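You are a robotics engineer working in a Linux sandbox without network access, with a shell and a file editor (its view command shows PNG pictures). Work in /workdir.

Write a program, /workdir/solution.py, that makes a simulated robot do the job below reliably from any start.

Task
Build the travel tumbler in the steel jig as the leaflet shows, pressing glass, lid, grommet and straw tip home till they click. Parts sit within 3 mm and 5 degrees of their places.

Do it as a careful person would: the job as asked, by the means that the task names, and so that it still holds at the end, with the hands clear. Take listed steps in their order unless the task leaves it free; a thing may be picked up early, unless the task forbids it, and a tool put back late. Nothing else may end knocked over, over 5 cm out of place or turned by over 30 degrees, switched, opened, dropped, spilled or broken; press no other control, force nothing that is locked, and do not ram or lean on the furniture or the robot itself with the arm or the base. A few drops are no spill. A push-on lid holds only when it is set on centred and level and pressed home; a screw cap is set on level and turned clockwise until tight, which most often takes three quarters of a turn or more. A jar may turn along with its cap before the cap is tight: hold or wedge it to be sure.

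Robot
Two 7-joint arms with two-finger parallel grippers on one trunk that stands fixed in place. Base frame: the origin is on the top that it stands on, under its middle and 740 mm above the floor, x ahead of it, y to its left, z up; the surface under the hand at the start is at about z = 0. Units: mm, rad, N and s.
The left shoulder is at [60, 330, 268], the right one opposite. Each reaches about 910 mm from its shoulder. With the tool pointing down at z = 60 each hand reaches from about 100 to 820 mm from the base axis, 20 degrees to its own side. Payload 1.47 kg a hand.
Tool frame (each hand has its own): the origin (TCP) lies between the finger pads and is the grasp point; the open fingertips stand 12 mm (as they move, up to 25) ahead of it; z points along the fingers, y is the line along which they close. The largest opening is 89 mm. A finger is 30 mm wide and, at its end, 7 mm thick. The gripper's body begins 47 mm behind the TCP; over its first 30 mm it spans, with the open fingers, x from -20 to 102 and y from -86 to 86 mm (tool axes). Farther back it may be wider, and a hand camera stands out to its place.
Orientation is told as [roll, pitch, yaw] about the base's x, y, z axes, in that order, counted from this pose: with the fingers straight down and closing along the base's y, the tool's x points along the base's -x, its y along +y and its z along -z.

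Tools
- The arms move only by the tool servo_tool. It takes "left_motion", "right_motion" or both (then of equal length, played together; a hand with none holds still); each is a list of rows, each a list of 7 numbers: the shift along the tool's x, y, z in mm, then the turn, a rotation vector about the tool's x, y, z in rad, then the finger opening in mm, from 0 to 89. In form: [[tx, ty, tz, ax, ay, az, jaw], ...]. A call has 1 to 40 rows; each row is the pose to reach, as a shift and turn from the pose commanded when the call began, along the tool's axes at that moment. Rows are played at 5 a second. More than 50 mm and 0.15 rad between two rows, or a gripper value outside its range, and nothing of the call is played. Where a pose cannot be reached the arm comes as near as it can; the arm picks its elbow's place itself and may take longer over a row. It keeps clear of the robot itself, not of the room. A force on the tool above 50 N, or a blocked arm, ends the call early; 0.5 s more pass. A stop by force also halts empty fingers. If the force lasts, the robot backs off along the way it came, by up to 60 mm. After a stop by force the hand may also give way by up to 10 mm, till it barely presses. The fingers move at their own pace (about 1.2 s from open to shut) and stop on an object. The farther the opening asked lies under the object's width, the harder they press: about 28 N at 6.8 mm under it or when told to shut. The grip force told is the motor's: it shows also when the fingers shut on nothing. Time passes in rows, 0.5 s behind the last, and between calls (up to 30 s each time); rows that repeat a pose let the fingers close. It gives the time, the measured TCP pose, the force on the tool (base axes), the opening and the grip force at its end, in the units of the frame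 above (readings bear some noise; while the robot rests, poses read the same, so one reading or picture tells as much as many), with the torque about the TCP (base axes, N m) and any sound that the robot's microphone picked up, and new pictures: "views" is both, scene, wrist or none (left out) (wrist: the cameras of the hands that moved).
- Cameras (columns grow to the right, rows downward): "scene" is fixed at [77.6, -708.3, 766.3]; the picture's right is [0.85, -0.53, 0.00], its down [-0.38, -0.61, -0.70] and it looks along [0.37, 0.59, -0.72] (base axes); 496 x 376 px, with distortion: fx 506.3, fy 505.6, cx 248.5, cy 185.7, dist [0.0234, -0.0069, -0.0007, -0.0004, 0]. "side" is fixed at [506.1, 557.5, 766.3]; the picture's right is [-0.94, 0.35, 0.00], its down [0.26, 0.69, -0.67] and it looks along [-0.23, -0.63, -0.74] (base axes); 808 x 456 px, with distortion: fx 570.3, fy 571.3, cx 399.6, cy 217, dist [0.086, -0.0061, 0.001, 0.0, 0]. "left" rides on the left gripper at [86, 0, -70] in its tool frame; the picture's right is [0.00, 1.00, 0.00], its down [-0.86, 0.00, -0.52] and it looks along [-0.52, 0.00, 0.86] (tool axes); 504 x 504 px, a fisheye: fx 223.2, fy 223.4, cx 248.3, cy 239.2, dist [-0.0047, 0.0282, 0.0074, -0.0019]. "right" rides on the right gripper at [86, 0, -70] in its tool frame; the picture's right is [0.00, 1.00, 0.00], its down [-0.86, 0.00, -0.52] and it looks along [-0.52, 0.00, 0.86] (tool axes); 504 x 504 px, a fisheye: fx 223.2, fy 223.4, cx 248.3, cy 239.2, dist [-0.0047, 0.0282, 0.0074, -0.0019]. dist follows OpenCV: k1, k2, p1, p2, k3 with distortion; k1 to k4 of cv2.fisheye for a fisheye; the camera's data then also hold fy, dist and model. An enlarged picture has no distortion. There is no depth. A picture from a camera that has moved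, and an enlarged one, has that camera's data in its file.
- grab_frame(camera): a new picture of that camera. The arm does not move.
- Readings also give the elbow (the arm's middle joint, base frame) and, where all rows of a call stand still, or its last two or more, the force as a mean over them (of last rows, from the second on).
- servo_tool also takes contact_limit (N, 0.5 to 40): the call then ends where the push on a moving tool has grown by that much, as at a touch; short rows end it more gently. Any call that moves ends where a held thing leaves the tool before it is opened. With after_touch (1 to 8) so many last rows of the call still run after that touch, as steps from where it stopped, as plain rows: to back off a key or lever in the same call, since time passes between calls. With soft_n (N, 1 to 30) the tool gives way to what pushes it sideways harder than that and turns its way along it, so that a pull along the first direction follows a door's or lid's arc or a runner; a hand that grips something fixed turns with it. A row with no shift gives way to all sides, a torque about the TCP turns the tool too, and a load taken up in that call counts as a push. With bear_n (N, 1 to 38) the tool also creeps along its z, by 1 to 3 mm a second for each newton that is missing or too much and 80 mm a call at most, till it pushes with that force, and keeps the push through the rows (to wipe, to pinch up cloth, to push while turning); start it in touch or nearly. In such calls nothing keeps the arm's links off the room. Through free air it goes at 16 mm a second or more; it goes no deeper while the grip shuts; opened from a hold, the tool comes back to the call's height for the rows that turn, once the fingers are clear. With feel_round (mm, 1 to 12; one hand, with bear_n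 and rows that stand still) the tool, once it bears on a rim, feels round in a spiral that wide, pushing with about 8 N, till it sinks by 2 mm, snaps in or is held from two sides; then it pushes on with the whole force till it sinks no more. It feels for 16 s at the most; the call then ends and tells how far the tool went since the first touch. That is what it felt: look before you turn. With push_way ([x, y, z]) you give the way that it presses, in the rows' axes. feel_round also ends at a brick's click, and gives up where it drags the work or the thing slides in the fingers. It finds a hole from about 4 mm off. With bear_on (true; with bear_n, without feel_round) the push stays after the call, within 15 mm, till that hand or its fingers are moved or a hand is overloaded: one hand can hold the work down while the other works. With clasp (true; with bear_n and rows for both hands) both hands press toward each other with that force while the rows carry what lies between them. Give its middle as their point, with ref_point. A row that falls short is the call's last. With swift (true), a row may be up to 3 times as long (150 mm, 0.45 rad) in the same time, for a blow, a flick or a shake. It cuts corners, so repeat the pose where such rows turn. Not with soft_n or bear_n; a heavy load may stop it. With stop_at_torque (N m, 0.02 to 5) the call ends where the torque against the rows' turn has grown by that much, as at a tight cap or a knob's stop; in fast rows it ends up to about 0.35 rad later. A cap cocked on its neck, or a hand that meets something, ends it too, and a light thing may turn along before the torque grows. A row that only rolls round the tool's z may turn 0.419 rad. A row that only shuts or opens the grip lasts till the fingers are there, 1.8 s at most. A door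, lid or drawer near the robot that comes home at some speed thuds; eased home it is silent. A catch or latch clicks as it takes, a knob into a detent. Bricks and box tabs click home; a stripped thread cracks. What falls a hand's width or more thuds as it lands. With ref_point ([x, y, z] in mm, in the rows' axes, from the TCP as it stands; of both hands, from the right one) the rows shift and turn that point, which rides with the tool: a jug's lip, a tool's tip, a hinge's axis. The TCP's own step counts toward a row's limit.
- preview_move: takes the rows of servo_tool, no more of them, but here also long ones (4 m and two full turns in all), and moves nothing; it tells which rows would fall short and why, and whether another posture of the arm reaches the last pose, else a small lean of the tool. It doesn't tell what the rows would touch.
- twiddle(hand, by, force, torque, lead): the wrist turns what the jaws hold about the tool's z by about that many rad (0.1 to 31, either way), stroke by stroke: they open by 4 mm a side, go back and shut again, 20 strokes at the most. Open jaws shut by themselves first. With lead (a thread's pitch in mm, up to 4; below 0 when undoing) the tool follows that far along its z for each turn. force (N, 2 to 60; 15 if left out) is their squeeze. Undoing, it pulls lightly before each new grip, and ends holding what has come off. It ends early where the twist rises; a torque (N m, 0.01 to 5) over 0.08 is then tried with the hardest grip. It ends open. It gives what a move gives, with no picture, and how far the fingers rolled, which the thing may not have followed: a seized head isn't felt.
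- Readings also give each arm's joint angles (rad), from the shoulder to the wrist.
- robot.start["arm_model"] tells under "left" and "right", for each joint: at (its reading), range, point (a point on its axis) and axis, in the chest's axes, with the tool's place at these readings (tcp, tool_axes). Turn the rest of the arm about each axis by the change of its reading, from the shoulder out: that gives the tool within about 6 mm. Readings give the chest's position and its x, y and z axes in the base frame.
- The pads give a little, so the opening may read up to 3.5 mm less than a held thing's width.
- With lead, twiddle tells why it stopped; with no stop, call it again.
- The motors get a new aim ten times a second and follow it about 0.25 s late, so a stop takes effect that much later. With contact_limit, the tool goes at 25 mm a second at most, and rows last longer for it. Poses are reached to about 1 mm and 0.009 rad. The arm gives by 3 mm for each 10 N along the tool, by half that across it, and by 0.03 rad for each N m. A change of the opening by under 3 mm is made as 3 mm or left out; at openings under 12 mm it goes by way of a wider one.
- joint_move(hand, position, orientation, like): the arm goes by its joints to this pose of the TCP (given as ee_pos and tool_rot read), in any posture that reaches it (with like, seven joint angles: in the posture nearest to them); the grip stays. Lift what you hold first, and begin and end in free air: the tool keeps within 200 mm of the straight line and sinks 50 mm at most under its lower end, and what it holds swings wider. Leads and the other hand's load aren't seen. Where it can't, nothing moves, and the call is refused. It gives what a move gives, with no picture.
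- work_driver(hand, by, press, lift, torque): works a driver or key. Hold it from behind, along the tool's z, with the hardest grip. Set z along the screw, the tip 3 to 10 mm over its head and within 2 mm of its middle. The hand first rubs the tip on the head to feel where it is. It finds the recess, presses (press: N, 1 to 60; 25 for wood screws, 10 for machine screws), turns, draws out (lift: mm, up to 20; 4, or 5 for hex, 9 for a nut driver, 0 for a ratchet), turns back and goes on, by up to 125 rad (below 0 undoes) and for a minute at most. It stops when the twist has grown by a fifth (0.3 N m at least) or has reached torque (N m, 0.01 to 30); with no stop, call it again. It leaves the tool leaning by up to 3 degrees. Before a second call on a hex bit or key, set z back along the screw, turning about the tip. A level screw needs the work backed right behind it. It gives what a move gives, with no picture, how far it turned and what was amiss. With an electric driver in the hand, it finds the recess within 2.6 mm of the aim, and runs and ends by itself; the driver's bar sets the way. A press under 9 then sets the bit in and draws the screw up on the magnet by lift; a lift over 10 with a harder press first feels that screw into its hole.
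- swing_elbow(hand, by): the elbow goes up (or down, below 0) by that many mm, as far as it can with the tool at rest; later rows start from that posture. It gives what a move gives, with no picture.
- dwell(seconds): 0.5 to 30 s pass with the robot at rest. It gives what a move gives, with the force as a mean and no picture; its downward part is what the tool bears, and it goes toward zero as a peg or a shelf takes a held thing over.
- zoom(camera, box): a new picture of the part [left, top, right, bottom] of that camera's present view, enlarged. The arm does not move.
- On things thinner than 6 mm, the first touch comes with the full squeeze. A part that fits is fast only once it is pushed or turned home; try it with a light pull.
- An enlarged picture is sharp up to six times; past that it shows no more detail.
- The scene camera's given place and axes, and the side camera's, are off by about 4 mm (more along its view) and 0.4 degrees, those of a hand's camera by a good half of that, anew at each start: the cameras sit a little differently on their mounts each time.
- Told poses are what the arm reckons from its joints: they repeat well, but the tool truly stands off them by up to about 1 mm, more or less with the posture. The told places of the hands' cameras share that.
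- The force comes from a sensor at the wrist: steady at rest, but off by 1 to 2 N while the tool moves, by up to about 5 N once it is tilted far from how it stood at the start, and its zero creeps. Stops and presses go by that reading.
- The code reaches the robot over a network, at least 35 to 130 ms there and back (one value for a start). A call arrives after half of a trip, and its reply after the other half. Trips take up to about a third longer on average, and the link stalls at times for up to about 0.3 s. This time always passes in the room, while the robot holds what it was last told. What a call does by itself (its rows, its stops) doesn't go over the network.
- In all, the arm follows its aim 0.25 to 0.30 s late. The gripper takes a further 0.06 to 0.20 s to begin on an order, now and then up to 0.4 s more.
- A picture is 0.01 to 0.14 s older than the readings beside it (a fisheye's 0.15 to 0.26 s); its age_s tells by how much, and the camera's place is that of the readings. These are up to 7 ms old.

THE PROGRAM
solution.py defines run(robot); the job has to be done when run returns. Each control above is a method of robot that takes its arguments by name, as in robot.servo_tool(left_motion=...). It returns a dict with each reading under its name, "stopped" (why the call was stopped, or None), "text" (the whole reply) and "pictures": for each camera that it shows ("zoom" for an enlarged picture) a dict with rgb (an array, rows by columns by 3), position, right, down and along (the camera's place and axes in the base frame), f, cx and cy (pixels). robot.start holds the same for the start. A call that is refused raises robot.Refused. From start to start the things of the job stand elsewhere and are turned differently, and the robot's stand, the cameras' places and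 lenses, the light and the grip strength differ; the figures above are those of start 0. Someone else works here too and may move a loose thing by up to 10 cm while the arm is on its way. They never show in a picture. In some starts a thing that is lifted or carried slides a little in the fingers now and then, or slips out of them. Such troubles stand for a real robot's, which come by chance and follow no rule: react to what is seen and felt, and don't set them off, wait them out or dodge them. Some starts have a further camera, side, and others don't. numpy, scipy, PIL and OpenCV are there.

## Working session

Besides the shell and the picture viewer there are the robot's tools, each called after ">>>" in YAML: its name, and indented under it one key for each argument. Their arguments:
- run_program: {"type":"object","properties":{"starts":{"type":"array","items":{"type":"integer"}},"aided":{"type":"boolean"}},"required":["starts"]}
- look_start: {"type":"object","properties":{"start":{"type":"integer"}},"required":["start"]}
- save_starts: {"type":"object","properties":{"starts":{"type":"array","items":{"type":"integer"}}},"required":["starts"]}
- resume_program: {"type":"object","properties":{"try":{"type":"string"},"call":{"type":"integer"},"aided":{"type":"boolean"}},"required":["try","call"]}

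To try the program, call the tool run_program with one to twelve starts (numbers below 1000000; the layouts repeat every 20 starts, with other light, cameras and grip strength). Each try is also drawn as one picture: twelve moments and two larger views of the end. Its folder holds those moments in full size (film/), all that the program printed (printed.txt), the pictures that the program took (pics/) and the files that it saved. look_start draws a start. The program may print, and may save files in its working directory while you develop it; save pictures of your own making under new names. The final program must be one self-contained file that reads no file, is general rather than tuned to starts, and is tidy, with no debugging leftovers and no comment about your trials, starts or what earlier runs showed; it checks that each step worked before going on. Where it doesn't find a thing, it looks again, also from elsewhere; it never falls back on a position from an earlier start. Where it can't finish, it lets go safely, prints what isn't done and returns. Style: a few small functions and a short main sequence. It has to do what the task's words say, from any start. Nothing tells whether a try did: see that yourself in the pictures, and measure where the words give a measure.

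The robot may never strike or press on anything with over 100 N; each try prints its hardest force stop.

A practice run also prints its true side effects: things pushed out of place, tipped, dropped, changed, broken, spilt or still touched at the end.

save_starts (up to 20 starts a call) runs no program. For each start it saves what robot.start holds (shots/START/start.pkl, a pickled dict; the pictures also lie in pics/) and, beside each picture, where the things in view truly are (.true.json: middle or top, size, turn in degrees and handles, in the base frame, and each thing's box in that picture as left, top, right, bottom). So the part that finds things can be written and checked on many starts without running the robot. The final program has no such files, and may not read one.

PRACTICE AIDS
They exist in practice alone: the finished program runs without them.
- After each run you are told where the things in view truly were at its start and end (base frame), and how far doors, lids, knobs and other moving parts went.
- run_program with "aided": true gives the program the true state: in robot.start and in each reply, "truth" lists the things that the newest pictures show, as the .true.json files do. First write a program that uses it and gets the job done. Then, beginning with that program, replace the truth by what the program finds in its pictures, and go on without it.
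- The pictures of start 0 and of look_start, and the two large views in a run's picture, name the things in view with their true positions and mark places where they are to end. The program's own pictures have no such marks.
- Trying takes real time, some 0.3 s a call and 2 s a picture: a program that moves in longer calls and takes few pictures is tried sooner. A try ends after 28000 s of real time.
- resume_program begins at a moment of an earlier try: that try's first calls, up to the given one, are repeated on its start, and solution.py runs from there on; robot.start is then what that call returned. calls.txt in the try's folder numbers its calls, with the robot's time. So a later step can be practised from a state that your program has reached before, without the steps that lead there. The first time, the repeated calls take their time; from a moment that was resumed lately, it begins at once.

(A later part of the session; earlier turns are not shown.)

```bash
cd /workdir && cat dev/vision.py
```

```text
"""Builds the travel tumbler in its steel jig, part by part, as the leaflet shows.

Each part is found in the hand cameras' pictures, measured by fitting its outline to the edges
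of an enlarged picture, measured again in the fingers, and then set down by touch.
Lengths are in mm, angles in rad, forces in N; places are in the robot's base frame.
"""
from contextlib import suppress
from dataclasses import dataclass
from functools import lru_cache
from itertools import product

import cv2
import numpy as np
from scipy.optimize import least_squares
from scipy.spatial.transform import Rotation

UP = np.array([0.0, 0.0, 1.0])
RIGHT = np.array([0.0, -1.0, 0.0])
EYE = np.eye(3)
YAWS = np.arange(24) * np.pi / 12
TRAY_FLOOR = 5.0
LOOP_OFFSET = 38.8      # from the carry ring's middle to the middle of its loop
LEAFLET_WIDTH, LEAFLET_HEIGHT, LEAFLET_LEAN = 440.0, 270.0, 0.33
MAST = np.array([[x, y, 700.0] for x in (-60, 60) for y in (-60, 60)])
FOUND = 0.55            # least score of a part that counts as found
SURE = 0.45             # least share of a part's edges that a picture has to confirm


@dataclass(frozen=True)
class Part:
    name: str
    colour: str
    outline: tuple           # (radius, height) corners of its section, counted from its foot
    top: tuple               # inner and outer radius of its top face
    seat: float = 0.0        # height of its foot in the finished tumbler
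    grip_width: float = 0.0
    grip_depth: float = 0.0  # how far the fingertips reach down over its top
    pinch: float = 0.0       # for a part taken by its wall: from its middle to the middle between the fingers
    push_gap: float = 0.0    # opening with which the fingertips stand on its top
    least_depth: float = 2.8  # how far its foot has to be in before the fingers let go
    click: bool = False
    soft: bool = False
    loop: tuple = ()         # section of a loop on its side

    @property
    def height(self):
        return max(z for _, z in self.outline)

    @property
    def radius(self):
        return max(r for r, _ in self.outline)


JIG = Part("jig", "steel", ((0, 0), (54.6, 0), (54.6, 22), (32.1, 22), (30.1, 20), (30.1, 12), (0, 12)), (32.1, 54.6))
HOLDER = Part("straw holder", "tray", ((0, 0), (13, 0), (13, 25), (0, 25)), (0, 13))
BOOT = Part("boot", "teal",
            ((0, 0), (27, 0), (29.5, 2.9), (29.5, 27.4), (28.1, 28), (26.9, 26.6), (26.9, 4), (0, 4)), (26.9, 29.5),
            seat=12, grip_width=8, grip_depth=15, pinch=25.9, push_gap=50, least_depth=-3, soft=True)
GLASS = Part("glass", "clear",
             ((0, 0), (24, 0), (26.5, 2.8), (26.5, 58.6), (24.2, 58.6), (24.2, 130), (22.4, 130), (22.4, 4), (0, 4)),
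             (22.35, 24.25), seat=16, grip_width=48.5, grip_depth=38, push_gap=38, least_depth=10, click=True)
BAND = Part("cork band", "cork", ((25.8, 0), (28.5, 0.5), (28.5, 41.5), (25.8, 42), (24.8, 41), (24.8, 1)), (24.8, 28.5),
            seat=74, grip_width=56.9, grip_depth=26, push_gap=40, least_depth=25)
RING = Part("carry ring", "orange", ((25.8, 0), (28.5, 0.5), (28.5, 11.5), (25.8, 12), (24.8, 11), (24.8, 1)), (24.8, 28.5),
            seat=116, grip_width=8.5, grip_depth=5.5, pinch=24.2, push_gap=40,
            loop=((9.7, 0), (12.8, 0.3), (12.8, 11.5), (9.7, 12), (8.8, 11), (8.8, 1)))
LID = Part("lid", "black",
           ((8.45, 0), (20, 0), (22, 2), (22, 9), (27.5, 9.4), (27.5, 26), (26.5, 27), (9.5, 27), (8.45, 26)), (9.5, 26.5),
           seat=137, grip_width=54.9, grip_depth=19, least_depth=4, click=True)
GROMMET = Part("grommet", "white",
               ((4.55, 0), (7, 0), (8.2, 1.2), (8.2, 10), (12.45, 10), (12.45, 19), (6.4, 19), (4.55, 17)), (4.55, 12.45),
               seat=154, grip_width=24.9, grip_depth=11.5, click=True, soft=True)
STRAW = Part("straw", "bore", ((0, 0), (4, 0), (4, 194.5), (3.3, 195), (0, 195)), (0, 3.3),
             seat=20, grip_width=8, grip_depth=34, least_depth=100)
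TIP = Part("straw tip", "teal", ((4.2, 0), (7.5, 0), (7.5, 11), (4.5, 32), (2.95, 32), (2.95, 12), (4.2, 12)), (2.95, 6),
           seat=203, grip_width=15, grip_depth=28, least_depth=5, click=True)
STEPS = (BOOT, GLASS, BAND, RING, LID, GROMMET, STRAW, TIP)
SHARES = {"left": STEPS[:4], "right": STEPS[4:]}     # which hand has which parts on its tray
HOSTS = dict(zip(STEPS, (JIG, JIG, GLASS, GLASS, GLASS, LID, LID, STRAW)))     # what each part is centred on


def turn(rotation_vector):
    return Rotation.from_rotvec(rotation_vector).as_matrix()


def unit(v):
    return v / np.maximum(np.linalg.norm(v, axis=-1, keepdims=True), 1e-9)


def circle(n):
    a = (np.arange(n) + 0.5) * 2 * np.pi / n
    return np.stack([np.cos(a), np.sin(a), 0 * a], 1)


@lru_cache
def section_mask(outline):
    """The inside of a section, in tenths of a millimetre, a little short of its edges."""
    corners = (np.array(outline) * 10 + [0, 2]).round().astype(np.int32)
    solid = cv2.fillPoly(np.zeros(corners.max(0)[::-1] + 4, np.uint8), [corners], 1)
    return cv2.erode(solid, np.ones((5, 5), np.uint8)) > 0


@dataclass(frozen=True)
class Body:
    """A part at a place: the middle of its foot, and its axes (z along it, x toward a loop)."""
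    part: Part
    foot: np.ndarray
    axes: np.ndarray
    match: float = 0.0      # share of its edges that a picture confirmed

    def at(self, height):
        return self.foot + height * self.axes[:, 2]

    @property
    def top(self):
        return self.at(self.part.height)

    @property
    def tilt(self):
        return np.arccos(np.clip(unit(self.axes[:, 2])[2], -1, 1))

    def moved(self, rotation, shift):
        return Body(self.part, rotation @ self.foot + shift, rotation @ self.axes, self.match)

    def shifted(self, shift):
        return self.moved(EYE, shift)

    def sections(self):
        yield np.array(self.part.outline, float), self.foot
        if self.part.loop:
            yield np.array(self.part.loop, float), self.foot + LOOP_OFFSET * self.axes[:, 0]

    def hull(self, margin=0.0):
        """Points on circles round its foot and its top."""
        return np.vstack([foot + (circle(12) * (outline[:, 0].max() + margin) + z * UP) @ self.axes.T
                          for outline, foot in self.sections() for z in (-margin, self.part.height + margin)])

    def contains(self, points):
        inside = np.zeros(points.shape[:-1], bool)
        for outline, foot in self.sections():
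            solid = section_mask(tuple(map(tuple, outline)))
            q = (points - foot) @ np.linalg.inv(self.axes).T
            r = np.clip(np.hypot(q[..., 0], q[..., 1]) * 10 + 0.5, 0, solid.shape[1] - 1).astype(int)
            inside |= solid[np.clip(q[..., 2] * 10 + 2.5, 0, solid.shape[0] - 1).astype(int), r]
        return inside

    def edges(self, eye, hiders=()):
        """Points and directions of the rims and flanks that can be seen from eye."""
        points, ways = [], []
        for outline, foot in self.sections():
            e = np.linalg.solve(self.axes, eye - foot)
            for (r, z), (r0, z0), (r1, z1) in zip(np.roll(outline, 1, 0), outline, np.roll(outline, -1, 0)):
                if r0 > 0 and (r0 - r) * (z1 - z0) > (z0 - z) * (r1 - r0):
                    ring = circle(int(np.clip(3 * r0, 32, 80)))
                    points.append(foot + (ring * r0 + z0 * UP) @ self.axes.T)
                    ways.append(np.cross(UP, ring) @ self.axes.T)
                if z1 - z0 > 7:
                    cosine = (r0 + (r1 - r0) * (e[2] - z0) / (z1 - z0)) / max(np.hypot(e[0], e[1]), 1e-6)
                    for side in (-1, 1) if abs(cosine) < 1 else ():
                        a = np.arctan2(e[1], e[0]) + side * np.arccos(cosine)
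                        ends = np.array([[r0, r0, z0], [r1, r1, z1]]) * [np.cos(a), np.sin(a), 1]
                        line = np.linspace(*ends, int(np.clip((z1 - z0) / 2, 8, 30)))[1:-1]
                        points.append(foot + line @ self.axes.T)
                        ways.append(np.tile(self.axes @ unit(ends[1] - ends[0]), (len(line), 1)))
        points, ways = np.vstack(points), np.vstack(ways)
        steps = np.r_[0.5, 1.0, np.arange(1.5, 40, 1.2), np.arange(40, 200, 2.5)]
        rays = points[:, None] + steps[:, None] * unit(eye - points)[:, None]
        near = steps < np.linalg.norm(eye - points, axis=1, keepdims=True) - 25
        hidden = np.any([(thing.contains(rays) & near).any(1) for thing in (self, *hiders)], 0)
        return points[~hidden], ways[~hidden]


def standing(part, x, y, z, heading=0.0):
    return Body(part, np.array([x, y, z], float), turn(heading * UP))


class View:
    """A picture with its camera; fix is the correction (shift, turn) of the camera's told place."""

    def __init__(self, picture, fix=np.zeros(6), white=np.ones(3)):
        told = np.stack([picture["right"], picture["down"], picture["along"]], 1)
        self.eye = picture["position"] + told @ fix[:3]
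        self.axes = told @ turn(fix[3:])
        self.focal = np.array([picture["f"], picture.get("fy", picture["f"])])
        self.middle = np.array([picture["cx"], picture["cy"]])
        self.fisheye = picture["dist"] if picture.get("model") == "fisheye" else None
        self.rgb = (picture["rgb"] / white).astype(np.float32)
        self.told = np.array(picture["position"]), told

    def pixels(self, points):
        q = (points - self.eye) @ self.axes
        if self.fisheye is None:
            return q[..., :2] / np.maximum(q[..., 2:], 1) * self.focal + self.middle
        r = np.maximum(np.linalg.norm(q[..., :2], axis=-1, keepdims=True), 1e-9)
        a = np.arctan2(r, q[..., 2:])
        bent = a * (1 + sum(k * np.minimum(a, 1.3) ** (2 * i + 2) for i, k in enumerate(self.fisheye)))
        return q[..., :2] / r * bent * self.focal + self.middle

    def shows(self, uv):
        size = np.array(self.rgb.shape[1::-1])
        within = ((uv > 3) & (uv < size - 4)).all(-1)
        if self.fisheye is not None:
            within &= np.linalg.norm(uv - self.middle, axis=-1) < 0.48 * size[0]
        return within


def sample(image, uv):
    uv = np.asarray(uv, np.float32)
    return cv2.remap(image, uv[..., 0], uv[..., 1], cv2.INTER_LINEAR, borderMode=cv2.BORDER_REPLICATE)


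def gradients(rgb, blur, seen=slice(None)):
    """Products xx, xy, yy of the colour gradients, in units of the picture's grain."""
    tone = cv2.GaussianBlur(np.sqrt(rgb + 8), (0, 0), blur)
    gx, gy = cv2.Sobel(tone, -1, 1, 0), cv2.Sobel(tone, -1, 0, 1)
    tensor = np.stack([(gx * gx).sum(2), (gx * gy).sum(2), (gy * gy).sum(2)], -1)
    return tensor / (np.median((tensor[..., 0] + tensor[..., 2])[seen]) + 0.02 / blur ** 2)


def edge_strength(tensor, normal):
    """How clearly an edge runs across the normal, from 0 to 1."""
    xx, xy, yy = tensor[..., 0], tensor[..., 1], tensor[..., 2]
    nx, ny = normal[..., 0], normal[..., 1]
    across = np.sqrt(np.maximum((xx - yy) * (nx * nx - ny * ny) + 4 * xy * nx * ny, 0))
    return across / (across + 4)


def edge_terms(view, body, pivot, hiders):
    """Pixels of a body's edges, their normals, and how they move as it shifts and turns about pivot."""
    points, ways = body.edges(view.eye, hiders)
    shown = view.shows(view.pixels(points))
    points, ways = points[shown], ways[shown]
    uv = view.pixels(points)
    along = unit(view.pixels(points + 0.1 * ways) - uv)
    motions = [e + 0 * points for e in EYE] + [np.cross(e, points - pivot) for e in EYE]
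    slopes = np.stack([(view.pixels(points + 0.01 * m) - uv) / 0.01 for m in motions], -1)
    return uv, along[:, ::-1] * [1, -1], slopes


def nudged(body, pivot, change):
    rotation = turn(change[3:])
    return body.moved(rotation, pivot - rotation @ pivot + change[:3])


def fit(view, guess, pivot, doubt, frame=EYE, hiders=()):
    """Fits a body to a picture's edges.

    doubt: how far the guess may be off (one sigma), as shifts along and turns about the frame's axes.
    """
    basis = np.kron(np.eye(2), frame) * doubt
    scale = view.focal[0] / np.linalg.norm(pivot - view.eye)
    state = np.zeros(6)

    def terms():
        change = basis @ state
        uv, normal, slopes = edge_terms(view, nudged(guess, pivot, change), pivot + change[:3], hiders)
        return uv, normal, slopes @ basis

    for step, reach in ((1.0, None), (0.35, 1.4)):
        uv, normal, slopes = terms()
        if len(uv) < 20:
            return Body(guess.part, guess.foot, guess.axes)
        tensor = gradients(view.rgb, max(0.55 * step * scale, 1.0))
        state += best_on_grid(tensor, uv, normal, slopes / scale, scale, step, reach, state)
    tensor = gradients(view.rgb, max(0.1 * scale, 1.0))
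    for width in (0.8, 0.6, 0.45, 0.35, 0.35):
        uv, normal, slopes = terms()
        if len(uv) < 20:
            return Body(guess.part, guess.foot, guess.axes)
        offset, strength = nearest_edges(tensor, uv, normal, max(width * scale, 1.5))
        rows = np.einsum("ni,nij->nj", normal, slopes) / scale
        weight = strength ** 2 / (1 + (offset / (0.5 * width * scale)) ** 2) * 60 / len(uv) / 0.12 ** 2
        state += np.linalg.solve(rows.T @ (rows * weight[:, None]) + np.eye(6),
                                 rows.T @ (weight * offset / scale) - state)
    body = nudged(guess, pivot, basis @ state)
    confirmed = (strength > 0.42) & (np.abs(offset) < max(0.25 * scale, 1.0))
    return Body(body.part, body.foot, body.axes, confirmed.mean())


def best_on_grid(tensor, uv, normal, slopes, scale, step, reach, state):
    """The change of state, tried on a grid, that lays the most edge points on edges."""
    keep = slice(None, None, len(uv) // 150 + 1)
    uv, normal, slopes = uv[keep], normal[keep], slopes[keep]
    seen = np.einsum("ni,nij->nj", normal, slopes)
    effects, ways = np.linalg.eigh(seen.T @ seen / len(seen))
    ticks = []
    for effect in np.sqrt(np.maximum(effects, 1e-12)) * 1.4:
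        n = min(int(min(2.5 * effect, reach or np.inf) / step), 12)
        ticks.append(np.arange(-n, n + 1) * step / effect)
    trials = np.stack(np.meshgrid(*ticks), -1).reshape(-1, 6) @ ways.T
    cost = ((trials + state) ** 2).sum(1)
    trials = trials[np.argsort(cost)[:20000]]
    spots = uv + np.einsum("nij,kj->kni", slopes, trials) * scale
    score = edge_strength(sample(tensor, spots), normal).mean(1)
    return trials[np.argmax(score - 0.004 * ((trials + state) ** 2).sum(1))]


def nearest_edges(tensor, uv, normal, width):
    """For each point, how far along its normal the best nearby edge lies, and that edge's strength."""
    ticks = np.linspace(-1.5 * width, 1.5 * width, 25)
    profile = edge_strength(sample(tensor, uv[:, None] + ticks[:, None] * normal[:, None]), normal[:, None])
    before, here, after = profile[:, :-2], profile[:, 1:-1], profile[:, 2:]
    peaks = here * ((here >= before) & (here > after))
    best = np.arange(len(uv)), np.argmax(peaks * np.exp(-0.5 * (ticks[1:-1] / width) ** 2), 1)
    curve = np.maximum(2 * here[best] - before[best] - after[best], 1e-6)
    between = np.clip((after[best] - before[best]) / (2 * curve), -0.5, 0.5)
    return ticks[1:-1][best[1]] + between * (ticks[1] - ticks[0]), peaks[best]
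```

```bash
cd /workdir && cat dev/finder.py dev/motion.py
```

```text
def likeness(rgb, colour):
    """How much each pixel of a plan looks like a colour, from 0 to 1."""
    tone = np.log(cv2.GaussianBlur(rgb, (0, 0), 0.7) + 4)
    red, blue, light = tone[..., 0] - tone[..., 1], tone[..., 2] - tone[..., 1], tone.mean(2)

    def over(value, limit, soft=0.05):
        return np.clip(0.5 + (value - limit) / (2 * soft), 0, 1)

    if colour == "teal":
        return over(-red, 0.48, 0.12) * over(blue, -0.16)
    if colour == "tray":
        return over(red, 0.35, 0.1) * over(blue, -0.17)
    if colour == "cork":
        return over(red, 0.14) * over(-red, -0.48) * over(-blue, 0.14)
    if colour == "orange":
        return over(red, 0.48) * over(-blue, 0.22, 0.08)
    if colour in ("clear", "bore"):
        size, depth = (5, 0.1) if colour == "clear" else (11, 0.6)
        return over(cv2.morphologyEx(light, cv2.MORPH_BLACKHAT, np.ones((size, size))), depth, 0.8 * depth)
    grey = over(red, -0.13) * over(-red, -0.25) * over(blue, -0.13)
    usual = np.median(light[light > 2.5])
    return grey * (over(usual - light, -0.3, 0.2) if colour == "black" else over(light - usual, 0.1, 0.15))


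class Plan:
    """A grid on the bench, onto which views are laid at any height."""

    def __init__(self, middle, half_x, half_y, step):
        self.middle, self.step = middle * [1, 1, 0], step
        grid = np.mgrid[-half_x:half_x:step, -half_y:half_y:step, 0:1][..., 0]
        self.points = (np.moveaxis(grid, 0, -1) + self.middle).astype(np.float32)

    def lay(self, view, z):
        uv = view.pixels(self.points + z * UP)
        return sample(cv2.GaussianBlur(view.rgb, (0, 0), 0.6), uv), view.shows(uv)

    def round_mean(self, image, inner, outer, wave=np.ones_like):
        """The mean over a ring about each point, weighted by a wave of twice the angle."""
        size = int(outer / self.step) + 2
        x, y = np.mgrid[-size:size + 1, -size:size + 1]
        r = np.hypot(x, y)
        ring = np.clip(r - inner / self.step + 0.5, 0, 1) * np.clip(outer / self.step - r + 0.5, 0, 1)
        return cv2.filter2D(image.astype(np.float32), -1, ring / ring.sum() * wave(2 * np.arctan2(y, x)))

    def edges(self, view, z):
        """Edge strength at a height, times the cosine and the sine of twice the edge's direction."""
        rgb, seen = self.lay(view, z)
        tensor = gradients(rgb, 0.8, seen if seen.any() else ~seen)
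        field = np.array([tensor[..., 2] - tensor[..., 0], 2 * tensor[..., 1]])
        size = np.linalg.norm(field, axis=0) + 1e-6
        return field / (size + 4 * np.sqrt(size))

    def colour(self, view, colour, z):
        rgb, seen = self.lay(view, z)
        return likeness(rgb, colour) * seen

    def face_score(self, view, colour, z, inner, outer):
        """How well a ring of a colour, with other colours round it, shows about each point."""
        shade = self.colour(view, colour, z)
        return self.round_mean(shade, inner, outer) - 0.7 * self.round_mean(shade, outer + 3, outer + 10)

    def rim_score(self, view, z, *radii):
        field = self.edges(view, z)
        return np.mean([self.round_mean(field[0], r - 0.8, r + 0.8, np.cos)
                        + self.round_mean(field[1], r - 0.8, r + 0.8, np.sin) for r in radii], 0)

    def rod_score(self, view, z):
        """How well flanks that run away from the camera's foot point show near each point."""
        field, away = self.edges(view, z), 2 * bearing(np.moveaxis(self.points - view.eye, -1, 0))
        return self.round_mean(-field[0] * np.cos(away) - field[1] * np.sin(away), 0, 6)

    def score(self, view, part):
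        """How much a view speaks for the part standing at each point, from 0 to about 1."""
        top = part.height + TRAY_FLOOR * (part is not JIG)
        if part is TIP:
            return np.mean([self.face_score(view, part.colour, z, 0, 6) for z in (12, 22, 32)], 0)
        face = self.face_score(view, part.colour, top, *part.top)
        if part is GLASS:
            return face + self.face_score(view, part.colour, TRAY_FLOOR + 58, 24.25, 26.5)
        if part is STRAW:
            rod = np.mean([self.rod_score(view, z) for z in range(50, 200, 35)], 0)
            return 0.4 * cv2.dilate(face, np.ones((7, 7))) + rod
        return 0.6 * (face + self.rim_score(view, top, *part.top))

    def likeliest(self, views, part, taken=()):
        """The best place for a part, clear of the bodies that have taken theirs, and its score."""
        seen = [self.lay(view, part.height)[1] for view in views]
        scores = [cv2.dilate(self.score(view, part), np.ones((3, 3))) * shown for view, shown in zip(views, seen)]
        total = cv2.GaussianBlur(sum(np.sqrt(np.maximum(s, 0)) for s in scores) / np.maximum(sum(seen), 1.3), (0, 0), 1)
        for body in taken:
            total[np.linalg.norm((self.points - body.foot)[..., :2], axis=-1) < body.part.radius] = 0
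        best = np.unravel_index(np.argmax(total), total.shape)
        return self.points[best].astype(float), total[best] ** 2

    def share(self, views, colour):
        """How much of a colour the views that see each point show there."""
        seen = sum(self.lay(view, 0)[1] for view in views)
        return (sum(self.colour(view, colour, 0) for view in views) / np.maximum(seen, 1)).astype(np.float32)


def loop_heading(views, place):
    """Which way the loop of the carry ring at a place points."""
    plan, ways = Plan(place, 70, 70, 1.0), circle(180)
    score = sum(plan.round_mean(plan.colour(view, RING.colour, TRAY_FLOOR + RING.height), 8.5, 12.7) for view in views)
    return bearing(ways[np.argmax(sample(score, 70 + LOOP_OFFSET * ways[None, :, 1::-1]))])


def find_trays(plan, views):
    """The middles of the two red trays, the left one first."""
    red = cv2.GaussianBlur(plan.share(views, "tray"), (0, 0), 70 / plan.step, borderType=cv2.BORDER_CONSTANT)
    middles = []
    for _ in range(2):
        middles.append(plan.points[np.unravel_index(np.argmax(red), red.shape)].astype(float))
        red[np.linalg.norm(plan.points - middles[-1], axis=-1) < 230] = 0
    return sorted(middles, key=lambda middle: -middle[1])


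def find_leaflet(plan, views):
    """The two ends of the leaflet's front foot edge, the right one first, or None."""
    paper = cv2.morphologyEx(np.uint8(plan.share(views, "white") > 0.6), cv2.MORPH_CLOSE, np.ones((3, 3)))
    _, labels, sizes, _ = cv2.connectedComponentsWithStats(paper)
    if len(sizes) < 2 or sizes[1:, cv2.CC_STAT_AREA].max() * plan.step ** 2 < 15000:
        return None
    sheet = labels == 1 + np.argmax(sizes[1:, cv2.CC_STAT_AREA])
    columns = np.flatnonzero(sheet.any(0))
    front = plan.points[sheet.argmax(0)[columns], columns].astype(float)
    lines = [(front[i], unit(front[j] - front[i])) for i in range(0, len(front), 8) for j in range(i + 24, len(front), 8)]
    on_edge = max((np.abs(np.cross(front - start, way)[:, 2]) < 5 for start, way in lines), key=np.sum)
    return front[on_edge][[0, -1]]


class Trouble(Exception):
    """A step did not work."""


def wrapped(angle):
    return (angle + np.pi) % (2 * np.pi) - np.pi


def bearing(v):
    return np.arctan2(v[1], v[0])


def rotation_vector(rotation):
    return Rotation.from_matrix(rotation).as_rotvec()


def pointing_down(yaw, lean=0.0):
    return turn(yaw * UP) @ turn([0, lean, 0]) @ np.diag([-1.0, 1.0, -1.0])


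def fingertips(gap):
    """How far the fingertips stand ahead of the grasp point."""
    return np.interp(gap, [0, 8, 25, 48, 58, 70, 89], [24.5, 25.2, 25.2, 23.3, 21.6, 18.6, 12.4])


@dataclass(frozen=True)
class Pose:
    place: np.ndarray
    axes: np.ndarray

    @property
    def yaw(self):
        return bearing(self.axes[:, 1]) - np.pi / 2

    def shifted(self, shift):
        return Pose(self.place + shift, self.axes)

    def at_height(self, z):
        return self.shifted((z - self.place[2]) * UP)

    def to_base(self, body):
        return body.moved(self.axes, self.place)

    def to_tool(self, body):
        return body.moved(self.axes.T, -self.axes.T @ self.place)


@dataclass(frozen=True)
class Fingers:
    """The two fingers, as things that hide edges from the hand's camera."""
    pose: Pose
    gap: float

    def contains(self, points):
        x, y, z = np.moveaxis((points - self.pose.place) @ self.pose.axes, -1, 0)
        outside, back = np.abs(y) - self.gap / 2, fingertips(self.gap) - z
        return (np.abs(x) < 16.5) & (back > -1.5) & (outside > -1.2) & (outside < 9 + 0.35 * back)


class Link:
    """The robot, its newest readings, and how many joints were heard to click and not to come apart again."""

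    def __init__(self, robot):
        self.robot, self.readings = robot, robot.start
        self.clicks = 0

    def listen(self, reply):
        heard = " ".join(line for line in reply["text"].splitlines() if line.startswith("heard"))
        self.clicks += heard.count("snap") - heard.count("pop")
        return reply

    def servo(self, **order):
        self.readings = self.listen(self.robot.servo_tool(**order))
        return self.readings["stopped"]


class Hand:
    """One arm with its gripper and camera."""

    def __init__(self, link, name, side):
        self.link, self.name, self.side = link, name, side
        self.shoulder = np.array([60.0, 330.0 * side, 268.0])
        self.easy_yaw = side * np.pi / 2
        self.aim, self.jaw = self.pose, 89.0
        self.held = None
        self.fix = np.zeros(6)
        self.first_picture, self.first_pose = link.readings["pictures"][name], self.pose
        housing = np.median(self.first_picture["rgb"][420:470, 170:330], axis=(0, 1))
        self.white = housing / housing.mean()

    def reading(self, what):
        return np.array(self.link.readings[f"{self.name}_{what}"], float)

    @property
    def pose(self):
        turned = Rotation.from_euler("xyz", self.reading("tool_rot")).as_matrix()
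        return Pose(self.reading("ee_pos"), turned @ pointing_down(0))

    @property
    def force(self):
        return self.reading("ft_force")

    @property
    def gap(self):
        return float(self.reading("finger_gap"))

    @property
    def empty(self):
        return self.gap < self.jaw + 0.8

    def play(self, poses, **options):
        """Plays poses as rows; tells why they were stopped, if they were."""
        back = self.aim.axes.T
        rows = [[*back @ (p.place - self.aim.place), *rotation_vector(back @ p.axes), self.jaw] for p in poses]
        stopped = self.link.servo(**{f"{self.name}_motion": np.array(rows).tolist()}, **options)
        pose, self.aim = self.pose, poses[-1]
        if stopped or np.abs(self.force).max() < 3:
            unloaded = pose.place - self.force * [0.15, 0.15, 0.3] * bool(stopped)
            trust = 1 if stopped or np.linalg.norm(unloaded - self.aim.place) > 1.5 else 0.5
            astray = np.linalg.norm(rotation_vector(self.aim.axes.T @ pose.axes)) > 0.016
            self.aim = Pose(self.aim.place + trust * (unloaded - self.aim.place), pose.axes if astray else self.aim.axes)
        if self.held and (self.empty or "left the" in (stopped or "")):
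            lost, self.held = self.held, None
            raise Trouble(f"the {lost.part.name} slipped out of the fingers")
        return stopped

    def unwound(self, pose, twist=np.pi):
        """A pose's yaw, in the turn that is nearest to twist from the arm's own direction."""
        usual = bearing(pose.place - self.shoulder) + twist
        return usual + wrapped(pose.yaw - usual)

    def way(self, start, goal, shares):
        """Poses between two, turning the way round that the wrist's range allows."""
        yaws = self.unwound(start, np.pi + self.side * self.reading("joint angles")[6]), self.unwound(goal)
        tilts = [rotation_vector(pointing_down(p.yaw).T @ p.axes) for p in (start, goal)]
        return [Pose(start.place + s * (goal.place - start.place),
                     pointing_down(yaws[0] + s * (yaws[1] - yaws[0])) @ turn(tilts[0] + s * (tilts[1] - tilts[0])))
                for s in shares]

    def move(self, goal, step=35.0, **options):
        """Goes straight to a pose; tells whether a touch stopped it."""
        coarse = self.way(self.aim, goal, np.linspace(0, 1, 9))
        swing = sum(np.linalg.norm(rotation_vector(a.axes.T @ b.axes)) for a, b in zip(coarse, coarse[1:]))
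        n = int(max(np.linalg.norm(goal.place - self.aim.place) / step, swing / 0.13)) + 1
        poses = self.way(self.aim, goal, np.arange(1, n + 1) / n) + [goal]
        calls = np.array_split(poses, max(int(swing / 2.8), len(poses) // 40) + 1)
        for rows in calls:
            stopped = self.play(list(rows), **options)
            if stopped:
                return self.move(goal, step, **options) if "left the" in stopped else True
        return False

    def go(self, goal, step=35.0):
        if self.move(goal, step) or np.linalg.norm(self.pose.place - goal.place) > 8:
            raise Trouble(f"the {self.name} arm did not get where it was sent")

    def feel(self, goal, step=3.0, limit=3.0):
        return self.move(goal, step, contact_limit=limit)

    def nudge(self, shift):
        return self.play([self.aim.shifted(shift)] * 2)

    def set_jaw(self, opening):
        self.jaw = float(np.clip(opening, 0, 89))
        self.play([self.aim] * 3)

    def camera(self):
        """The hand camera's data for the pose that the hand now has."""
        rotation = self.pose.axes @ self.first_pose.axes.T
        data = dict(self.first_picture)
        data.update({key: rotation @ data[key] for key in ("right", "down", "along")})
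        data["position"] = self.pose.place + rotation @ (data["position"] - self.first_pose.place)
        return data

    def wide_view(self):
        reply = self.link.listen(self.link.robot.grab_frame(camera=self.name))
        return View(reply["pictures"][self.name], self.fix, self.white)

    def close_view(self, *points):
        """An enlarged picture that takes in the points."""
        wide = View(self.camera(), self.fix)
        uv = wide.pixels(np.vstack(points))
        low, high = uv.min(0), uv.max(0)
        size = np.array(wide.rgb.shape[1::-1])
        half = np.clip((high - low).max() / 2, size[0] / 12, size[0] / 3)
        middle = np.clip((low + high) / 2, half, size - half)
        box = np.r_[middle - half, middle + half].astype(int).tolist()
        reply = self.link.listen(self.link.robot.zoom(camera=self.name, box=box))
        return View(reply["pictures"]["zoom"], self.fix, self.white)
```

```bash
cd /workdir && cat dev/job.py
```

```text
def hand_spheres(gap):
    """The hand and wrist as spheres (x, y, z, radius) in the tool frame."""
    fingers = [(x, side * (gap / 2 + out), z, r) for side in (-1, 1) for x, out, z, r in (
        (-10, 4, fingertips(gap) - 5, 5), (10, 4, fingertips(gap) - 5, 5), (0, 8, -12, 16), (0, 44 - gap / 4, -50, 21))]
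    return np.array(fingers + [(0, 0, -72, 26), (82, 0, -72, 26), (45, 0, -95, 26)]
                    + [(0, 0, -z, 48) for z in range(120, 320, 40)])


def outside(*distances):
    """The distance to a solid from the distances to its faces; below zero inside it."""
    return np.linalg.norm(np.maximum(distances, 0), axis=0) + np.minimum(np.max(distances, 0), 0)


def apart(a, b):
    return np.linalg.norm((a - b)[..., :2], axis=-1)


class Cell:
    """The two hands, and where each thing on the bench was last seen."""

    def __init__(self, robot):
        self.link = Link(robot)
        self.hands = Hand(self.link, "left", 1), Hand(self.link, "right", -1)
        self.things = {}
        self.leaflet = None
        self.trays = {}
        self.built = []

    def tumbler(self):
        return [self.things[part] for part in (JIG, *self.built)]

    def others(self, part):
        return [body for body in self.things.values() if body.part is not part]

    def mouth(self, part):
        """Where a part's foot first meets the tumbler."""
        return np.r_[self.things[HOSTS[part]].top[:2], max(body.top[2] for body in self.tumbler())]

    def is_on(self, part):
        return part in self.things and apart(self.things[part].foot, self.things[JIG].foot) < 20

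    def clicked(self, part):
        return self.link.clicks >= sum(step.click for step in STEPS[:STEPS.index(part) + 1])

    def clearance(self, pose, gap, held=None, ignore=()):
        """The least distance from the hand, and what it holds or may have let slide, to the things on the bench."""
        spheres = hand_spheres(gap)
        if held:
            hull = np.vstack([held.hull(), held.hull() - (held.part.grip_depth - 5) * held.axes[:, 2]])
            spheres = np.vstack([spheres, np.pad(hull, ((0, 0), (0, 1)))])
        points = pose.place + spheres[:, :3] @ pose.axes.T
        hulls = [body.hull() for part, body in self.things.items() if part not in ignore]
        gaps = []
        for hull in [MAST] + hulls:
            middle = (hull.max(0) + hull.min(0)) / 2
            gaps.append(outside(apart(points, middle) - apart(hull, middle).max(), points[:, 2] - hull[:, 2].max()))
        if self.leaflet is not None:
            right, left = self.leaflet
            along, offsets = unit(left - right), points - (left + right) / 2
            ahead = offsets @ (np.cross(UP, along) * np.cos(LEAFLET_LEAN) + UP * np.sin(LEAFLET_LEAN)) + 8
            gaps.append(outside(ahead, np.abs(offsets @ along) - LEAFLET_WIDTH / 2, points[:, 2] - LEAFLET_HEIGHT))
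        return (np.min(gaps, 0) - spheres[:, 3]).min()

    def awkwardness(self, hand, pose, gap, ignore=()):
        """How bad a pose is: near to things, near to the arm's own base or to the wrist's stop, or leaning."""
        wrist = apart(pose.place - 247 * pose.axes[:, 2], hand.shoulder)
        twist = abs(hand.unwound(pose) - bearing(pose.place - hand.shoulder) - np.pi)
        return (2 * max(22 - self.clearance(pose, gap, ignore=ignore), 0) + 1.5 * max(208 - wrist, 0)
                + 200 * max(twist - 2.45, 0) + 6 * abs(wrapped(pose.yaw - hand.easy_yaw))
                + 120 * np.linalg.norm(pose.axes[:2, 2]))

    def travel(self, hand, goal):
        """Goes up, across and down to a pose, no higher than it takes to keep clear."""
        start, ignore = hand.aim, (hand.held.part,) if hand.held else ()
        for z in np.arange(max(start.place[2], min(goal.place[2], 280)), 600, 12):
            over = goal.at_height(max(z, goal.place[2]))
            way = hand.way(start.at_height(z), over, np.linspace(0, 1, 25))
            if z > 420 or min(self.clearance(pose, hand.jaw, hand.held, ignore) for pose in way) > 18:
                break
        if z > start.place[2] + 2:
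            hand.go(start.at_height(z), 25)
        hand.go(over)
        if z > goal.place[2] + 0.3 and hand.feel(goal, 5, 6):
            hand.nudge(20 * UP)
            raise Trouble("the hand met something on its way down")


def lookout(hand, x, y):
    """A pose high above a place, or as near to it as the arm reaches."""
    z, reach = (420, 530) if hand.held else (330, 590)
    way = np.array([x, y, 0]) - hand.shoulder * [1, 1, 0]
    return Pose(hand.shoulder + unit(way) * min(np.linalg.norm(way), reach), pointing_down(hand.easy_yaw)).at_height(z)


def park(cell, hand):
    cell.travel(hand, lookout(hand, 350, 480 * hand.side))


def survey(cell):
    """Finds the leaflet, the jig and the trays from high above."""
    views = [View(hand.first_picture, hand.fix, hand.white) for hand in cell.hands]
    plan = Plan(np.array([400.0, 0, 0]), 260, 600, 2.0)
    for hand in cell.hands:
        hand.go(hand.aim.at_height(max(330, hand.aim.place[2])))
    for x, y in (350, 250), (300, 220), (400, 300):
        for hand in sorted(cell.hands, key=lambda hand: -hand.side * hand.aim.place[1]):
            hand.go(lookout(hand, x, y * hand.side))
        views += [hand.wide_view() for hand in cell.hands]
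        place, score = plan.likeliest(views, JIG)
        if score > FOUND:
            cell.things[JIG] = standing(JIG, *place)
            cell.leaflet = find_leaflet(plan, views)
            cell.trays = dict(zip(cell.hands, find_trays(plan, views)))
            return
    raise Trouble("the jig is not to be seen")


def search(cell, hand, middle, parts):
    """Looks for upright parts round a place, from two sides; gives those that it found."""
    plan, views, found = Plan(middle, 140, 140, 1.0), [], {}
    for ahead, outward in (0, 66), (80, -44):
        cell.travel(hand, lookout(hand, np.clip(middle[0] - 40, 290, 380) + ahead, middle[1] + hand.side * outward))
        views.append(hand.close_view(plan.middle + 135 * circle(12), plan.middle + 110 * circle(12) + 150 * UP))
    for part in parts:
        place, score = plan.likeliest(views, part, () if part is JIG else cell.others(part))
        if score > FOUND:
            heading = loop_heading(views, place) if part.loop else 0.0
            found[part] = standing(part, *place[:2], 0 if part is JIG else TRAY_FLOOR, heading)
    return found


def follow_jig(cell, hand):
    """Looks for the jig anew; tells whether it has been moved, with all that is in it."""
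    before = cell.things[JIG].foot
    for aside in 0, 70, -70:
        for jig in search(cell, hand, before + aside * RIGHT, [JIG]).values():
            if apart(jig.foot, before) < 5:
                return False
            for part in [part for part in cell.things if cell.is_on(part)]:
                cell.things[part] = cell.things[part].shifted((jig.foot - before) * [1, 1, 0])
            return True
    raise Trouble("the jig is not to be seen")


def locate(cell, hand, part, near):
    """Looks for a part near a place, then on and round its tray and the jig; failing that, it is on the tumbler."""
    cell.things.pop(part, None)
    tray, jig = cell.trays[hand], cell.things[JIG].foot
    for middle in (near, tray, jig, (tray + jig) / 2, *(tray + 120 * circle(4))):
        cell.things.update(search(cell, hand, middle, [part]))
        if part in cell.things:
            return
    cell.things[part] = standing(part, *cell.mouth(part), bearing(RIGHT))
    cell.travel(hand, tips_at(cell.things[part].top + 20 * UP, hand.easy_yaw, hand.jaw))


def jig_sights(cell, hand):
    """Where the hand's camera sees the jig from all round, as far as it shows."""
    for yaw, aside, z in (0, 60, 220), (-1.2, -20, 100), (1.2, 0, 200), (1.2, 20, 130), (0, 0, 90):
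        jig, axes = cell.things[JIG], pointing_down(hand.easy_yaw + yaw * hand.side)
        cell.travel(hand, Pose(jig.foot + aside * axes[:, 1] + z * UP, axes))
        view = hand.close_view(jig.hull(10))
        seen = fit(view, jig, jig.top, [4, 4, 3, 0.003, 0.003, 0])
        if seen.match > SURE:
            yield *view.told, (seen.top - view.eye) @ view.axes


def calibrate(cell, hand):
    """Finds how the hand's camera truly sits, from pictures of the jig."""
    def misfit(state):
        errors = [(state[6:] - place - axes @ state[:3]) @ axes @ turn(state[3:6]) - seen for place, axes, seen in sights]
        return np.r_[np.ravel(errors) / 0.35, state[:3] / 2, state[3:6] / 0.004, (state[8] - JIG.height) / 0.3]

    for _ in range(4):
        sights = list(jig_sights(cell, hand))
        best = least_squares(misfit, np.r_[hand.fix, cell.things[JIG].top], loss="soft_l1", f_scale=2)
        if len(sights) > 3 and np.abs(best.fun).max() < 6:
            hand.fix = best.x[:6]
            cell.things[JIG] = standing(JIG, *best.x[6:8], 0)
            return
        follow_jig(cell, hand)
    raise Trouble("the jig does not show clearly")


def levelling(axis, onto=UP):
    """The least turn that lays an axis onto another."""
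    normal = np.cross(unit(axis), onto)
    return turn(unit(normal) * np.arctan2(np.linalg.norm(normal), unit(axis) @ onto))


def carrying(held, axes, foot):
    """The pose, near to axes, in which the held part stands upright at foot, its loop to the right."""
    axes = levelling(axes @ held.axes[:, 2]) @ axes
    if held.part.loop:
        axes = turn((bearing(RIGHT) - bearing(axes @ held.axes[:, 0])) * UP) @ axes
    return Pose(foot - axes @ held.foot, axes)


def grasp_pose(body, yaw, lean, side):
    """Where the hand takes a part: across its middle, or by the wall on one side."""
    part = body.part
    axes = levelling(UP, body.axes[:, 2]) @ pointing_down(yaw, lean)
    tips = body.at(part.height - part.grip_depth) + side * part.pinch * axes[:, 1]
    return Pose(tips - fingertips(part.grip_width) * axes[:, 2], axes)


def choose_grasp(cell, hand, body, shun):
    """The least awkward yaw, lean and side to take a part by, away from the yaws to shun."""
    part = body.part

    def cost(choice):
        pose = grasp_pose(body, *choice)
        total = cell.awkwardness(hand, pose, part.grip_width + 22, (part,))
        total += sum(40 * (abs(wrapped(2 * (choice[0] - yaw))) < 1) for yaw in shun)
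        if part.loop:
            over_glass = carrying(pose.to_tool(body), pose.axes, cell.mouth(part))
            total += cell.awkwardness(hand, over_glass, part.grip_width, (part, GLASS))
            total += 500 * (choice[2] * pose.axes[:, 1] @ body.axes[:, 0] > 0.3)
        return total

    return min(product(YAWS, (0, -0.1, 0.1, -0.2, 0.2), (-1, 1) if part.pinch else (0,)), key=cost)


def measure(cell, hand, doubt, *guesses):
    """A part's place, from an enlarged picture."""
    body = guesses[0]
    hiders = [Fingers(hand.pose, hand.gap), *(other for other in cell.others(body.part) if apart(other.foot, body.foot) < 220)]
    if body.part is STRAW and body.foot[2] < 10:
        hiders.append(standing(HOLDER, *body.foot))
    view = hand.close_view(*(guess.hull(6 + 1.5 * doubt[0]) for guess in guesses))
    return max((fit(view, guess, guess.top, doubt, hiders=hiders) for guess in guesses), key=lambda seen: seen.match)


def pick(cell, hand, part, shun):
    """Takes a part from where it stands, on its tray or on the bench, and lifts it."""
    hand.set_jaw(part.grip_width + 22)
    lean = 0.03 if part is STRAW else 0.003
    choice = choose_grasp(cell, hand, cell.things[part], shun)
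    for _ in range(3):
        body = cell.things[part]
        cell.travel(hand, grasp_pose(body, *choice).shifted((part.grip_depth + 22) * UP))
        guesses = [body.shifted((floor - body.foot[2]) * UP) for floor in (TRAY_FLOOR, 0)]
        seen = measure(cell, hand, [4, 4, 0.5, lean, lean, 0.08 * bool(part.loop)], *guesses)
        if seen.match < SURE:
            raise Trouble(f"the {part.name} is not where it was")
        cell.things[part] = seen
        if apart(seen.top, body.top) < 6:
            break
    pose = grasp_pose(seen, *choice)
    hand.go(pose.shifted(-(part.grip_depth + 12) * pose.axes[:, 2]))
    if hand.feel(pose, 3, 4):
        shun.append(choice[0])
        raise Trouble(f"the fingers met something beside the {part.name}")
    hand.set_jaw(part.grip_width - 8.5)
    if hand.empty or hand.gap > part.grip_width + 2.5:
        raise Trouble(f"the fingers missed the {part.name}")
    held = hand.pose.to_tool(seen)
    hand.held = held.shifted([0, -choice[2] * part.pinch - held.at(part.height - part.grip_depth)[1], 0])
    hand.go(hand.aim.shifted(30 * seen.axes[:, 2]), 6)


def sight(cell, hand, host):
    """Measures the held part and what it goes onto, in one picture; tells how far either had moved."""
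    pose, part, target = hand.pose, hand.held.part, cell.things[host]
    squash = np.diag([1, np.clip(hand.gap / part.grip_width, 0.712, 1) if part.soft else 1, 1])
    held = pose.to_base(hand.held.moved(squash, 0))
    slid = [held.shifted(-slide * held.axes[:, 2]) for slide in np.arange(0, part.grip_depth - 2, 6)]
    rim = [target.at(host.height - down) + (host.radius + 8) * circle(12) for down in (-4, 15)]
    view, fingers = hand.close_view(held.hull(7), slid[-1].hull(3), *rim), Fingers(pose, hand.gap)
    pivot = held.at(part.height - part.grip_depth / 2)
    doubt = [2.5, 0.6, 3, 0.05 if part.pinch else 0.012, 0.06, 0.04 * bool(part.loop)]
    seen = max((fit(view, guess, pivot, doubt, pose.axes, [fingers]) for guess in slid), key=lambda seen: seen.match)
    hiders = [fingers, seen, *(body for body in cell.tumbler() if body.part is not host)]
    lean = 0.015 if host is STRAW else 0.002
    found = fit(view, target, target.top, [2.5, 2.5, 0.5, lean, lean, 0], hiders=hiders)
    if min(seen.match, found.match) < SURE:
        return np.inf
    eased, before = pose.to_tool(seen).moved(np.linalg.inv(squash), 0), hand.held
    hand.held = Body(part, eased.foot, Rotation.from_matrix(eased.axes).as_matrix())
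    cell.things[host] = found
    return max(np.abs(hand.held.hull() - before.hull()).max(), np.linalg.norm(found.top - target.top))


def line_up(cell, hand):
    """Holds the part beside and above its place until a picture agrees with what the hand believes."""
    part = hand.held.part

    def cost(yaw):
        axes = turn((yaw - hand.aim.yaw) * UP) @ hand.aim.axes
        seated = carrying(hand.held, axes, cell.things[JIG].foot + part.seat * UP)
        return cell.awkwardness(hand, seated, part.grip_width + 14, (part, JIG, *cell.built))

    axes = turn((min(YAWS, key=cost) - hand.aim.yaw) * UP) @ hand.aim.axes
    for aside in 0, 0, 12, -12:
        pose = carrying(hand.held, axes, cell.mouth(part) + (14 + max(part.grip_depth, 10)) * UP)
        peek = [54, 44 + aside / 3, 0] if part is STRAW else [-0.9 * part.radius, aside, 0]
        cell.travel(hand, pose.shifted(pointing_down(pose.yaw) @ peek))
        if sight(cell, hand, HOSTS[part]) < 3.5:
            return
    raise Trouble(f"the {part.name} and its place do not show clearly")


def bear_down(hand, goal, zero, force, done=lambda: False):
    """Pushes straight down toward a pose in small steps, giving way sideways, up to a force or until done."""
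    for _ in range(200):
        felt = hand.force - zero
        if done() or felt[2] > force - 0.7 or hand.pose.place[2] < goal.place[2]:
            return
        aside = np.clip(0.3 * felt + 0.5 * (goal.place - hand.pose.place), -1.2, 1.2)
        if hand.nudge(np.r_[aside[:2], -np.clip((force - felt[2]) / 2, 0.8, 1.8)]):
            return


def ease_off(hand, line):
    hand.play([line.at_height(hand.pose.place[2] + 0.3)] * 2)


def lower(cell, hand, miss, zero):
    """Lowers the held part by touch, till it is seated or the fingers are about to land; tells whether it went in."""
    part, mouth = hand.held.part, cell.mouth(hand.held.part)
    entry = carrying(hand.held, hand.aim.axes, mouth + miss)
    depth = mouth[2] - part.seat
    if part.grip_width / 2 < HOSTS[part].top[1]:
        lowest = entry.place[2] + fingertips(hand.gap) * entry.axes[2, 2] - 15 * abs(entry.axes[2, 0])
        depth = min(depth, lowest - mouth[2])
    hand.go(entry.at_height(hand.aim.place[2]))
    if not any(hand.feel(entry.shifted(above * UP), 5, 2.5) for above in (10, 4)):
        hand.feel(entry.shifted(-(depth + 3) * UP), 2.2, 2.5)
    bear_down(hand, entry.shifted((1.5 - depth) * UP), zero, 3 if part.soft or part.pinch else 7)
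    return entry.place[2] - hand.pose.place[2] > part.least_depth or part.click and cell.clicked(part)


def insert(cell, hand):
    """Puts the held part into its place and lets go of it."""
    part = hand.held.part
    for miss in (0, 0, *(1.3 * circle(4))):
        line_up(cell, hand)
        zero, axes = hand.force, hand.aim.axes
        if lower(cell, hand, miss, zero):
            break
        hand.go(hand.aim.shifted(14 * UP))
    else:
        raise Trouble(f"the {part.name} does not go in")
    home = carrying(hand.held, axes, np.r_[cell.things[LID if part is TIP else HOSTS[part]].top[:2], part.seat - 5])
    if part.click and not part.soft:
        bear_down(hand, home, zero, 0.85 * float(hand.reading("grip_force")), lambda: cell.clicked(part))
    ease_off(hand, home)
    let_go(cell, hand, cell.mouth(part)[2])


def let_go(cell, hand, floor=0.0):
    """Opens the fingers, and lifts them clear of the part and of a height."""
    body, hand.held = hand.pose.to_base(hand.held), None
    cell.things[body.part] = body
    hand.set_jaw(body.part.grip_width + 16)
    hand.go(hand.aim.at_height(max(body.top[2], floor) + 50), 12)


def put_back(cell, hand):
    """Sets the held part down by touch where it was taken from."""
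    pose = carrying(hand.held, hand.aim.axes, cell.things[hand.held.part].foot)
    cell.travel(hand, pose.shifted((hand.held.part.grip_depth + HOLDER.height + 10) * UP))
    hand.feel(pose.shifted(-8 * UP), 3, 2.5)
    let_go(cell, hand)


def tips_at(spot, yaw, gap, lean=0.0):
    axes = pointing_down(yaw, lean)
    return Pose(spot - fingertips(gap) * axes[:, 2], axes)


def press(hand, spot, yaw, gap, end, force, done=lambda: False):
    """Brings the fingertips down from above a spot, to a height at most, and presses; tells whether they met anything."""
    line = tips_at(spot, yaw, gap)
    hand.set_jaw(gap)
    hand.go(line.shifted(16 * UP))
    hand.go(line.shifted(8 * UP))
    zero = hand.force
    met = hand.feel(line.at_height(end + fingertips(gap)), 2.2, 2.5)
    bear_down(hand, line.at_height(end + fingertips(gap) + 0.5), zero, force, done)
    ease_off(hand, line)
    hand.set_jaw(gap and gap + 6)
    hand.go(line.shifted(26 * UP), 12)
    return met


def push_home(cell, hand, part, again):
    """Presses a part into its place with the fingertips; a ring or band first flush with the glass, then down along it."""
    body, mouth, end = cell.things[part], cell.mouth(part), part.seat + part.height - 3
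    spot = np.r_[mouth[:2], max(body.top[2], mouth[2])]
    if part.click:
        return press(hand, spot, hand.aim.yaw, part.push_gap, end, 40, lambda: cell.clicked(part))
    if HOSTS[part] is not GLASS or body.top[2] > mouth[2] - 1:
        return press(hand, spot, hand.aim.yaw, part.push_gap, end, 6)
    return press(hand, spot + (5.5 + 0.8 * (-1) ** again * (again > 1)) * RIGHT, np.pi, 62, end, 4)


def inspect(cell, hand, part):
    """Looks how a part that has been put on sits."""
    last = cell.things[part]
    home = standing(part, *cell.mouth(part)[:2], part.seat, bearing(last.axes[:, 0]))
    doubt = [1, 1, 4, 0.06, 0.06, 0.12] if part.loop else [0.7, 0.7, 2.5, 0.02, 0.02, 0]
    seen = measure(cell, hand, doubt, home, last)
    if seen.match > SURE:
        cell.things[part] = seen
    return seen


def settle(cell, hand, part):
    """Presses a part until it is heard and seen to sit in its place."""
    for again in range(6):
        seen = inspect(cell, hand, part)
        seated = seen.match > SURE and abs(seen.foot[2] - part.seat) < 2.2 and seen.tilt < 0.07
        if seated and (cell.clicked(part) or not part.click):
            return
        if not push_home(cell, hand, part, again) and seen.match < SURE:
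            break
    raise Trouble(f"the {part.name} does not sit in its place")


def aim_loop(cell, hand):
    """Turns the carry ring on the glass until its loop points to the right, by closing the fingers round the loop."""
    def round_loop(back):
        pose = tips_at(cell.things[RING].at(3) + (LOOP_OFFSET + 5) * RIGHT, np.pi / 2, 26, -0.25)
        return pose.shifted(-back * pose.axes[:, 2])

    hand.set_jaw(64)
    for _ in range(5):
        above = Pose(round_loop(135).place, pointing_down(np.pi / 2))
        cell.travel(hand, above)
        hand.go(round_loop(55), 12)
        seen = inspect(cell, hand, RING)
        aimed = seen.axes[:, 0] @ RIGHT > np.cos(0.045)
        if seen.match > SURE and not aimed and not hand.feel(round_loop(0), 3, 3):
            hand.set_jaw(26.2)
            hand.set_jaw(64)
        hand.go(above, 12)
        if seen.match < SURE:
            follow_jig(cell, hand)
        elif aimed:
            return
    raise Trouble("the loop of the carry ring does not point to the right")


def plumb(cell, hand):
    """Stands the straw upright, as it is free to lean in the grommet, by closing the fingers round its tip."""
    def round_tip(*yaws):
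        poses = [grasp_pose(standing(TIP, *cell.things[LID].top[:2], TIP.seat), yaw, 0, 0) for yaw in yaws]
        return min(poses, key=lambda pose: cell.awkwardness(hand, pose, hand.jaw, (STRAW, TIP)))

    hand.set_jaw(TIP.grip_width + 22)
    for _ in range(5):
        cell.travel(hand, round_tip(hand.aim.yaw).shifted(50 * UP))
        lid, tip = (measure(cell, hand, [2, 2, 0.4, lean, lean, 0], standing(part, *cell.things[part].foot[:2], part.seat))
                    for part, lean in ((LID, 0.003), (TIP, 0.02)))
        if min(lid.match, tip.match) < SURE:
            follow_jig(cell, hand)
            continue
        cell.things.update({LID: lid, TIP: tip})
        if apart(tip.at(16), lid.top) < 1.4:
            return
        pose = round_tip(*bearing(tip.at(16) - lid.top) + np.array([-0.5, 0.5]) * np.pi)
        cell.travel(hand, pose.shifted(50 * UP))
        if not hand.feel(pose, 3, 3):
            hand.set_jaw(TIP.grip_width + 0.3)
            hand.set_jaw(TIP.grip_width + 22)
    raise Trouble("the straw does not stand upright")


def recover(cell, hand, part):
    """After a mishap: makes sure of where the jig and the part now are."""
    near = hand.aim.place if part in cell.things else cell.trays[hand]
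    if hand.held and (follow_jig(cell, hand) or part is STRAW):
        return
    if hand.held:
        put_back(cell, hand)
        return
    hand.set_jaw(part.grip_width + 22)
    if apart(near, cell.things[JIG].foot) < 100:
        follow_jig(cell, hand)
    locate(cell, hand, part, near)


def install(cell, hand, part):
    """Brings one part into its place and makes sure of it, with new tries after mishaps."""
    shun = []
    for attempt in range(6):
        try:
            if attempt or part not in cell.things:
                recover(cell, hand, part)
            if not hand.held and not cell.is_on(part):
                pick(cell, hand, part, shun)
            if hand.held:
                insert(cell, hand)
            settle(cell, hand, part)
            cell.built.append(part)
            return
        except Trouble as trouble:
            print("Trying again:", trouble)
    raise Trouble(f"the {part.name} could not be put in its place")


def withdraw(cell, robot):
    """Sets down what the hands still hold and takes them away."""
    for hand in cell.hands:
        with suppress(Trouble, robot.Refused):
            if hand.held:
                put_back(cell, hand)
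        with suppress(Trouble, robot.Refused):
            park(cell, hand)


def prepare(cell):
    """Finds all things, and how the hands' cameras sit."""
    survey(cell)
    for hand in cell.hands:
        cell.things.update(search(cell, hand, cell.trays[hand], SHARES[hand.name]))
        park(cell, hand)
    for hand in cell.hands:
        calibrate(cell, hand)
        park(cell, hand)


def run(robot):
    cell = Cell(robot)
    left, right = cell.hands
    try:
        prepare(cell)
        for part in SHARES["left"]:
            install(cell, left, part)
        aim_loop(cell, left)
        park(cell, left)
        for part in SHARES["right"]:
            install(cell, right, part)
        plumb(cell, right)
        park(cell, right)
        aim_loop(cell, left)
        print("The tumbler is built.")
    except (Trouble, robot.Refused) as trouble:
        undone = [part.name for part in STEPS if part not in cell.built] or ["the last check"]
        print(f"Stopped: {trouble}. Not done: {', '.join(undone)}.")
    withdraw(cell, robot)
```

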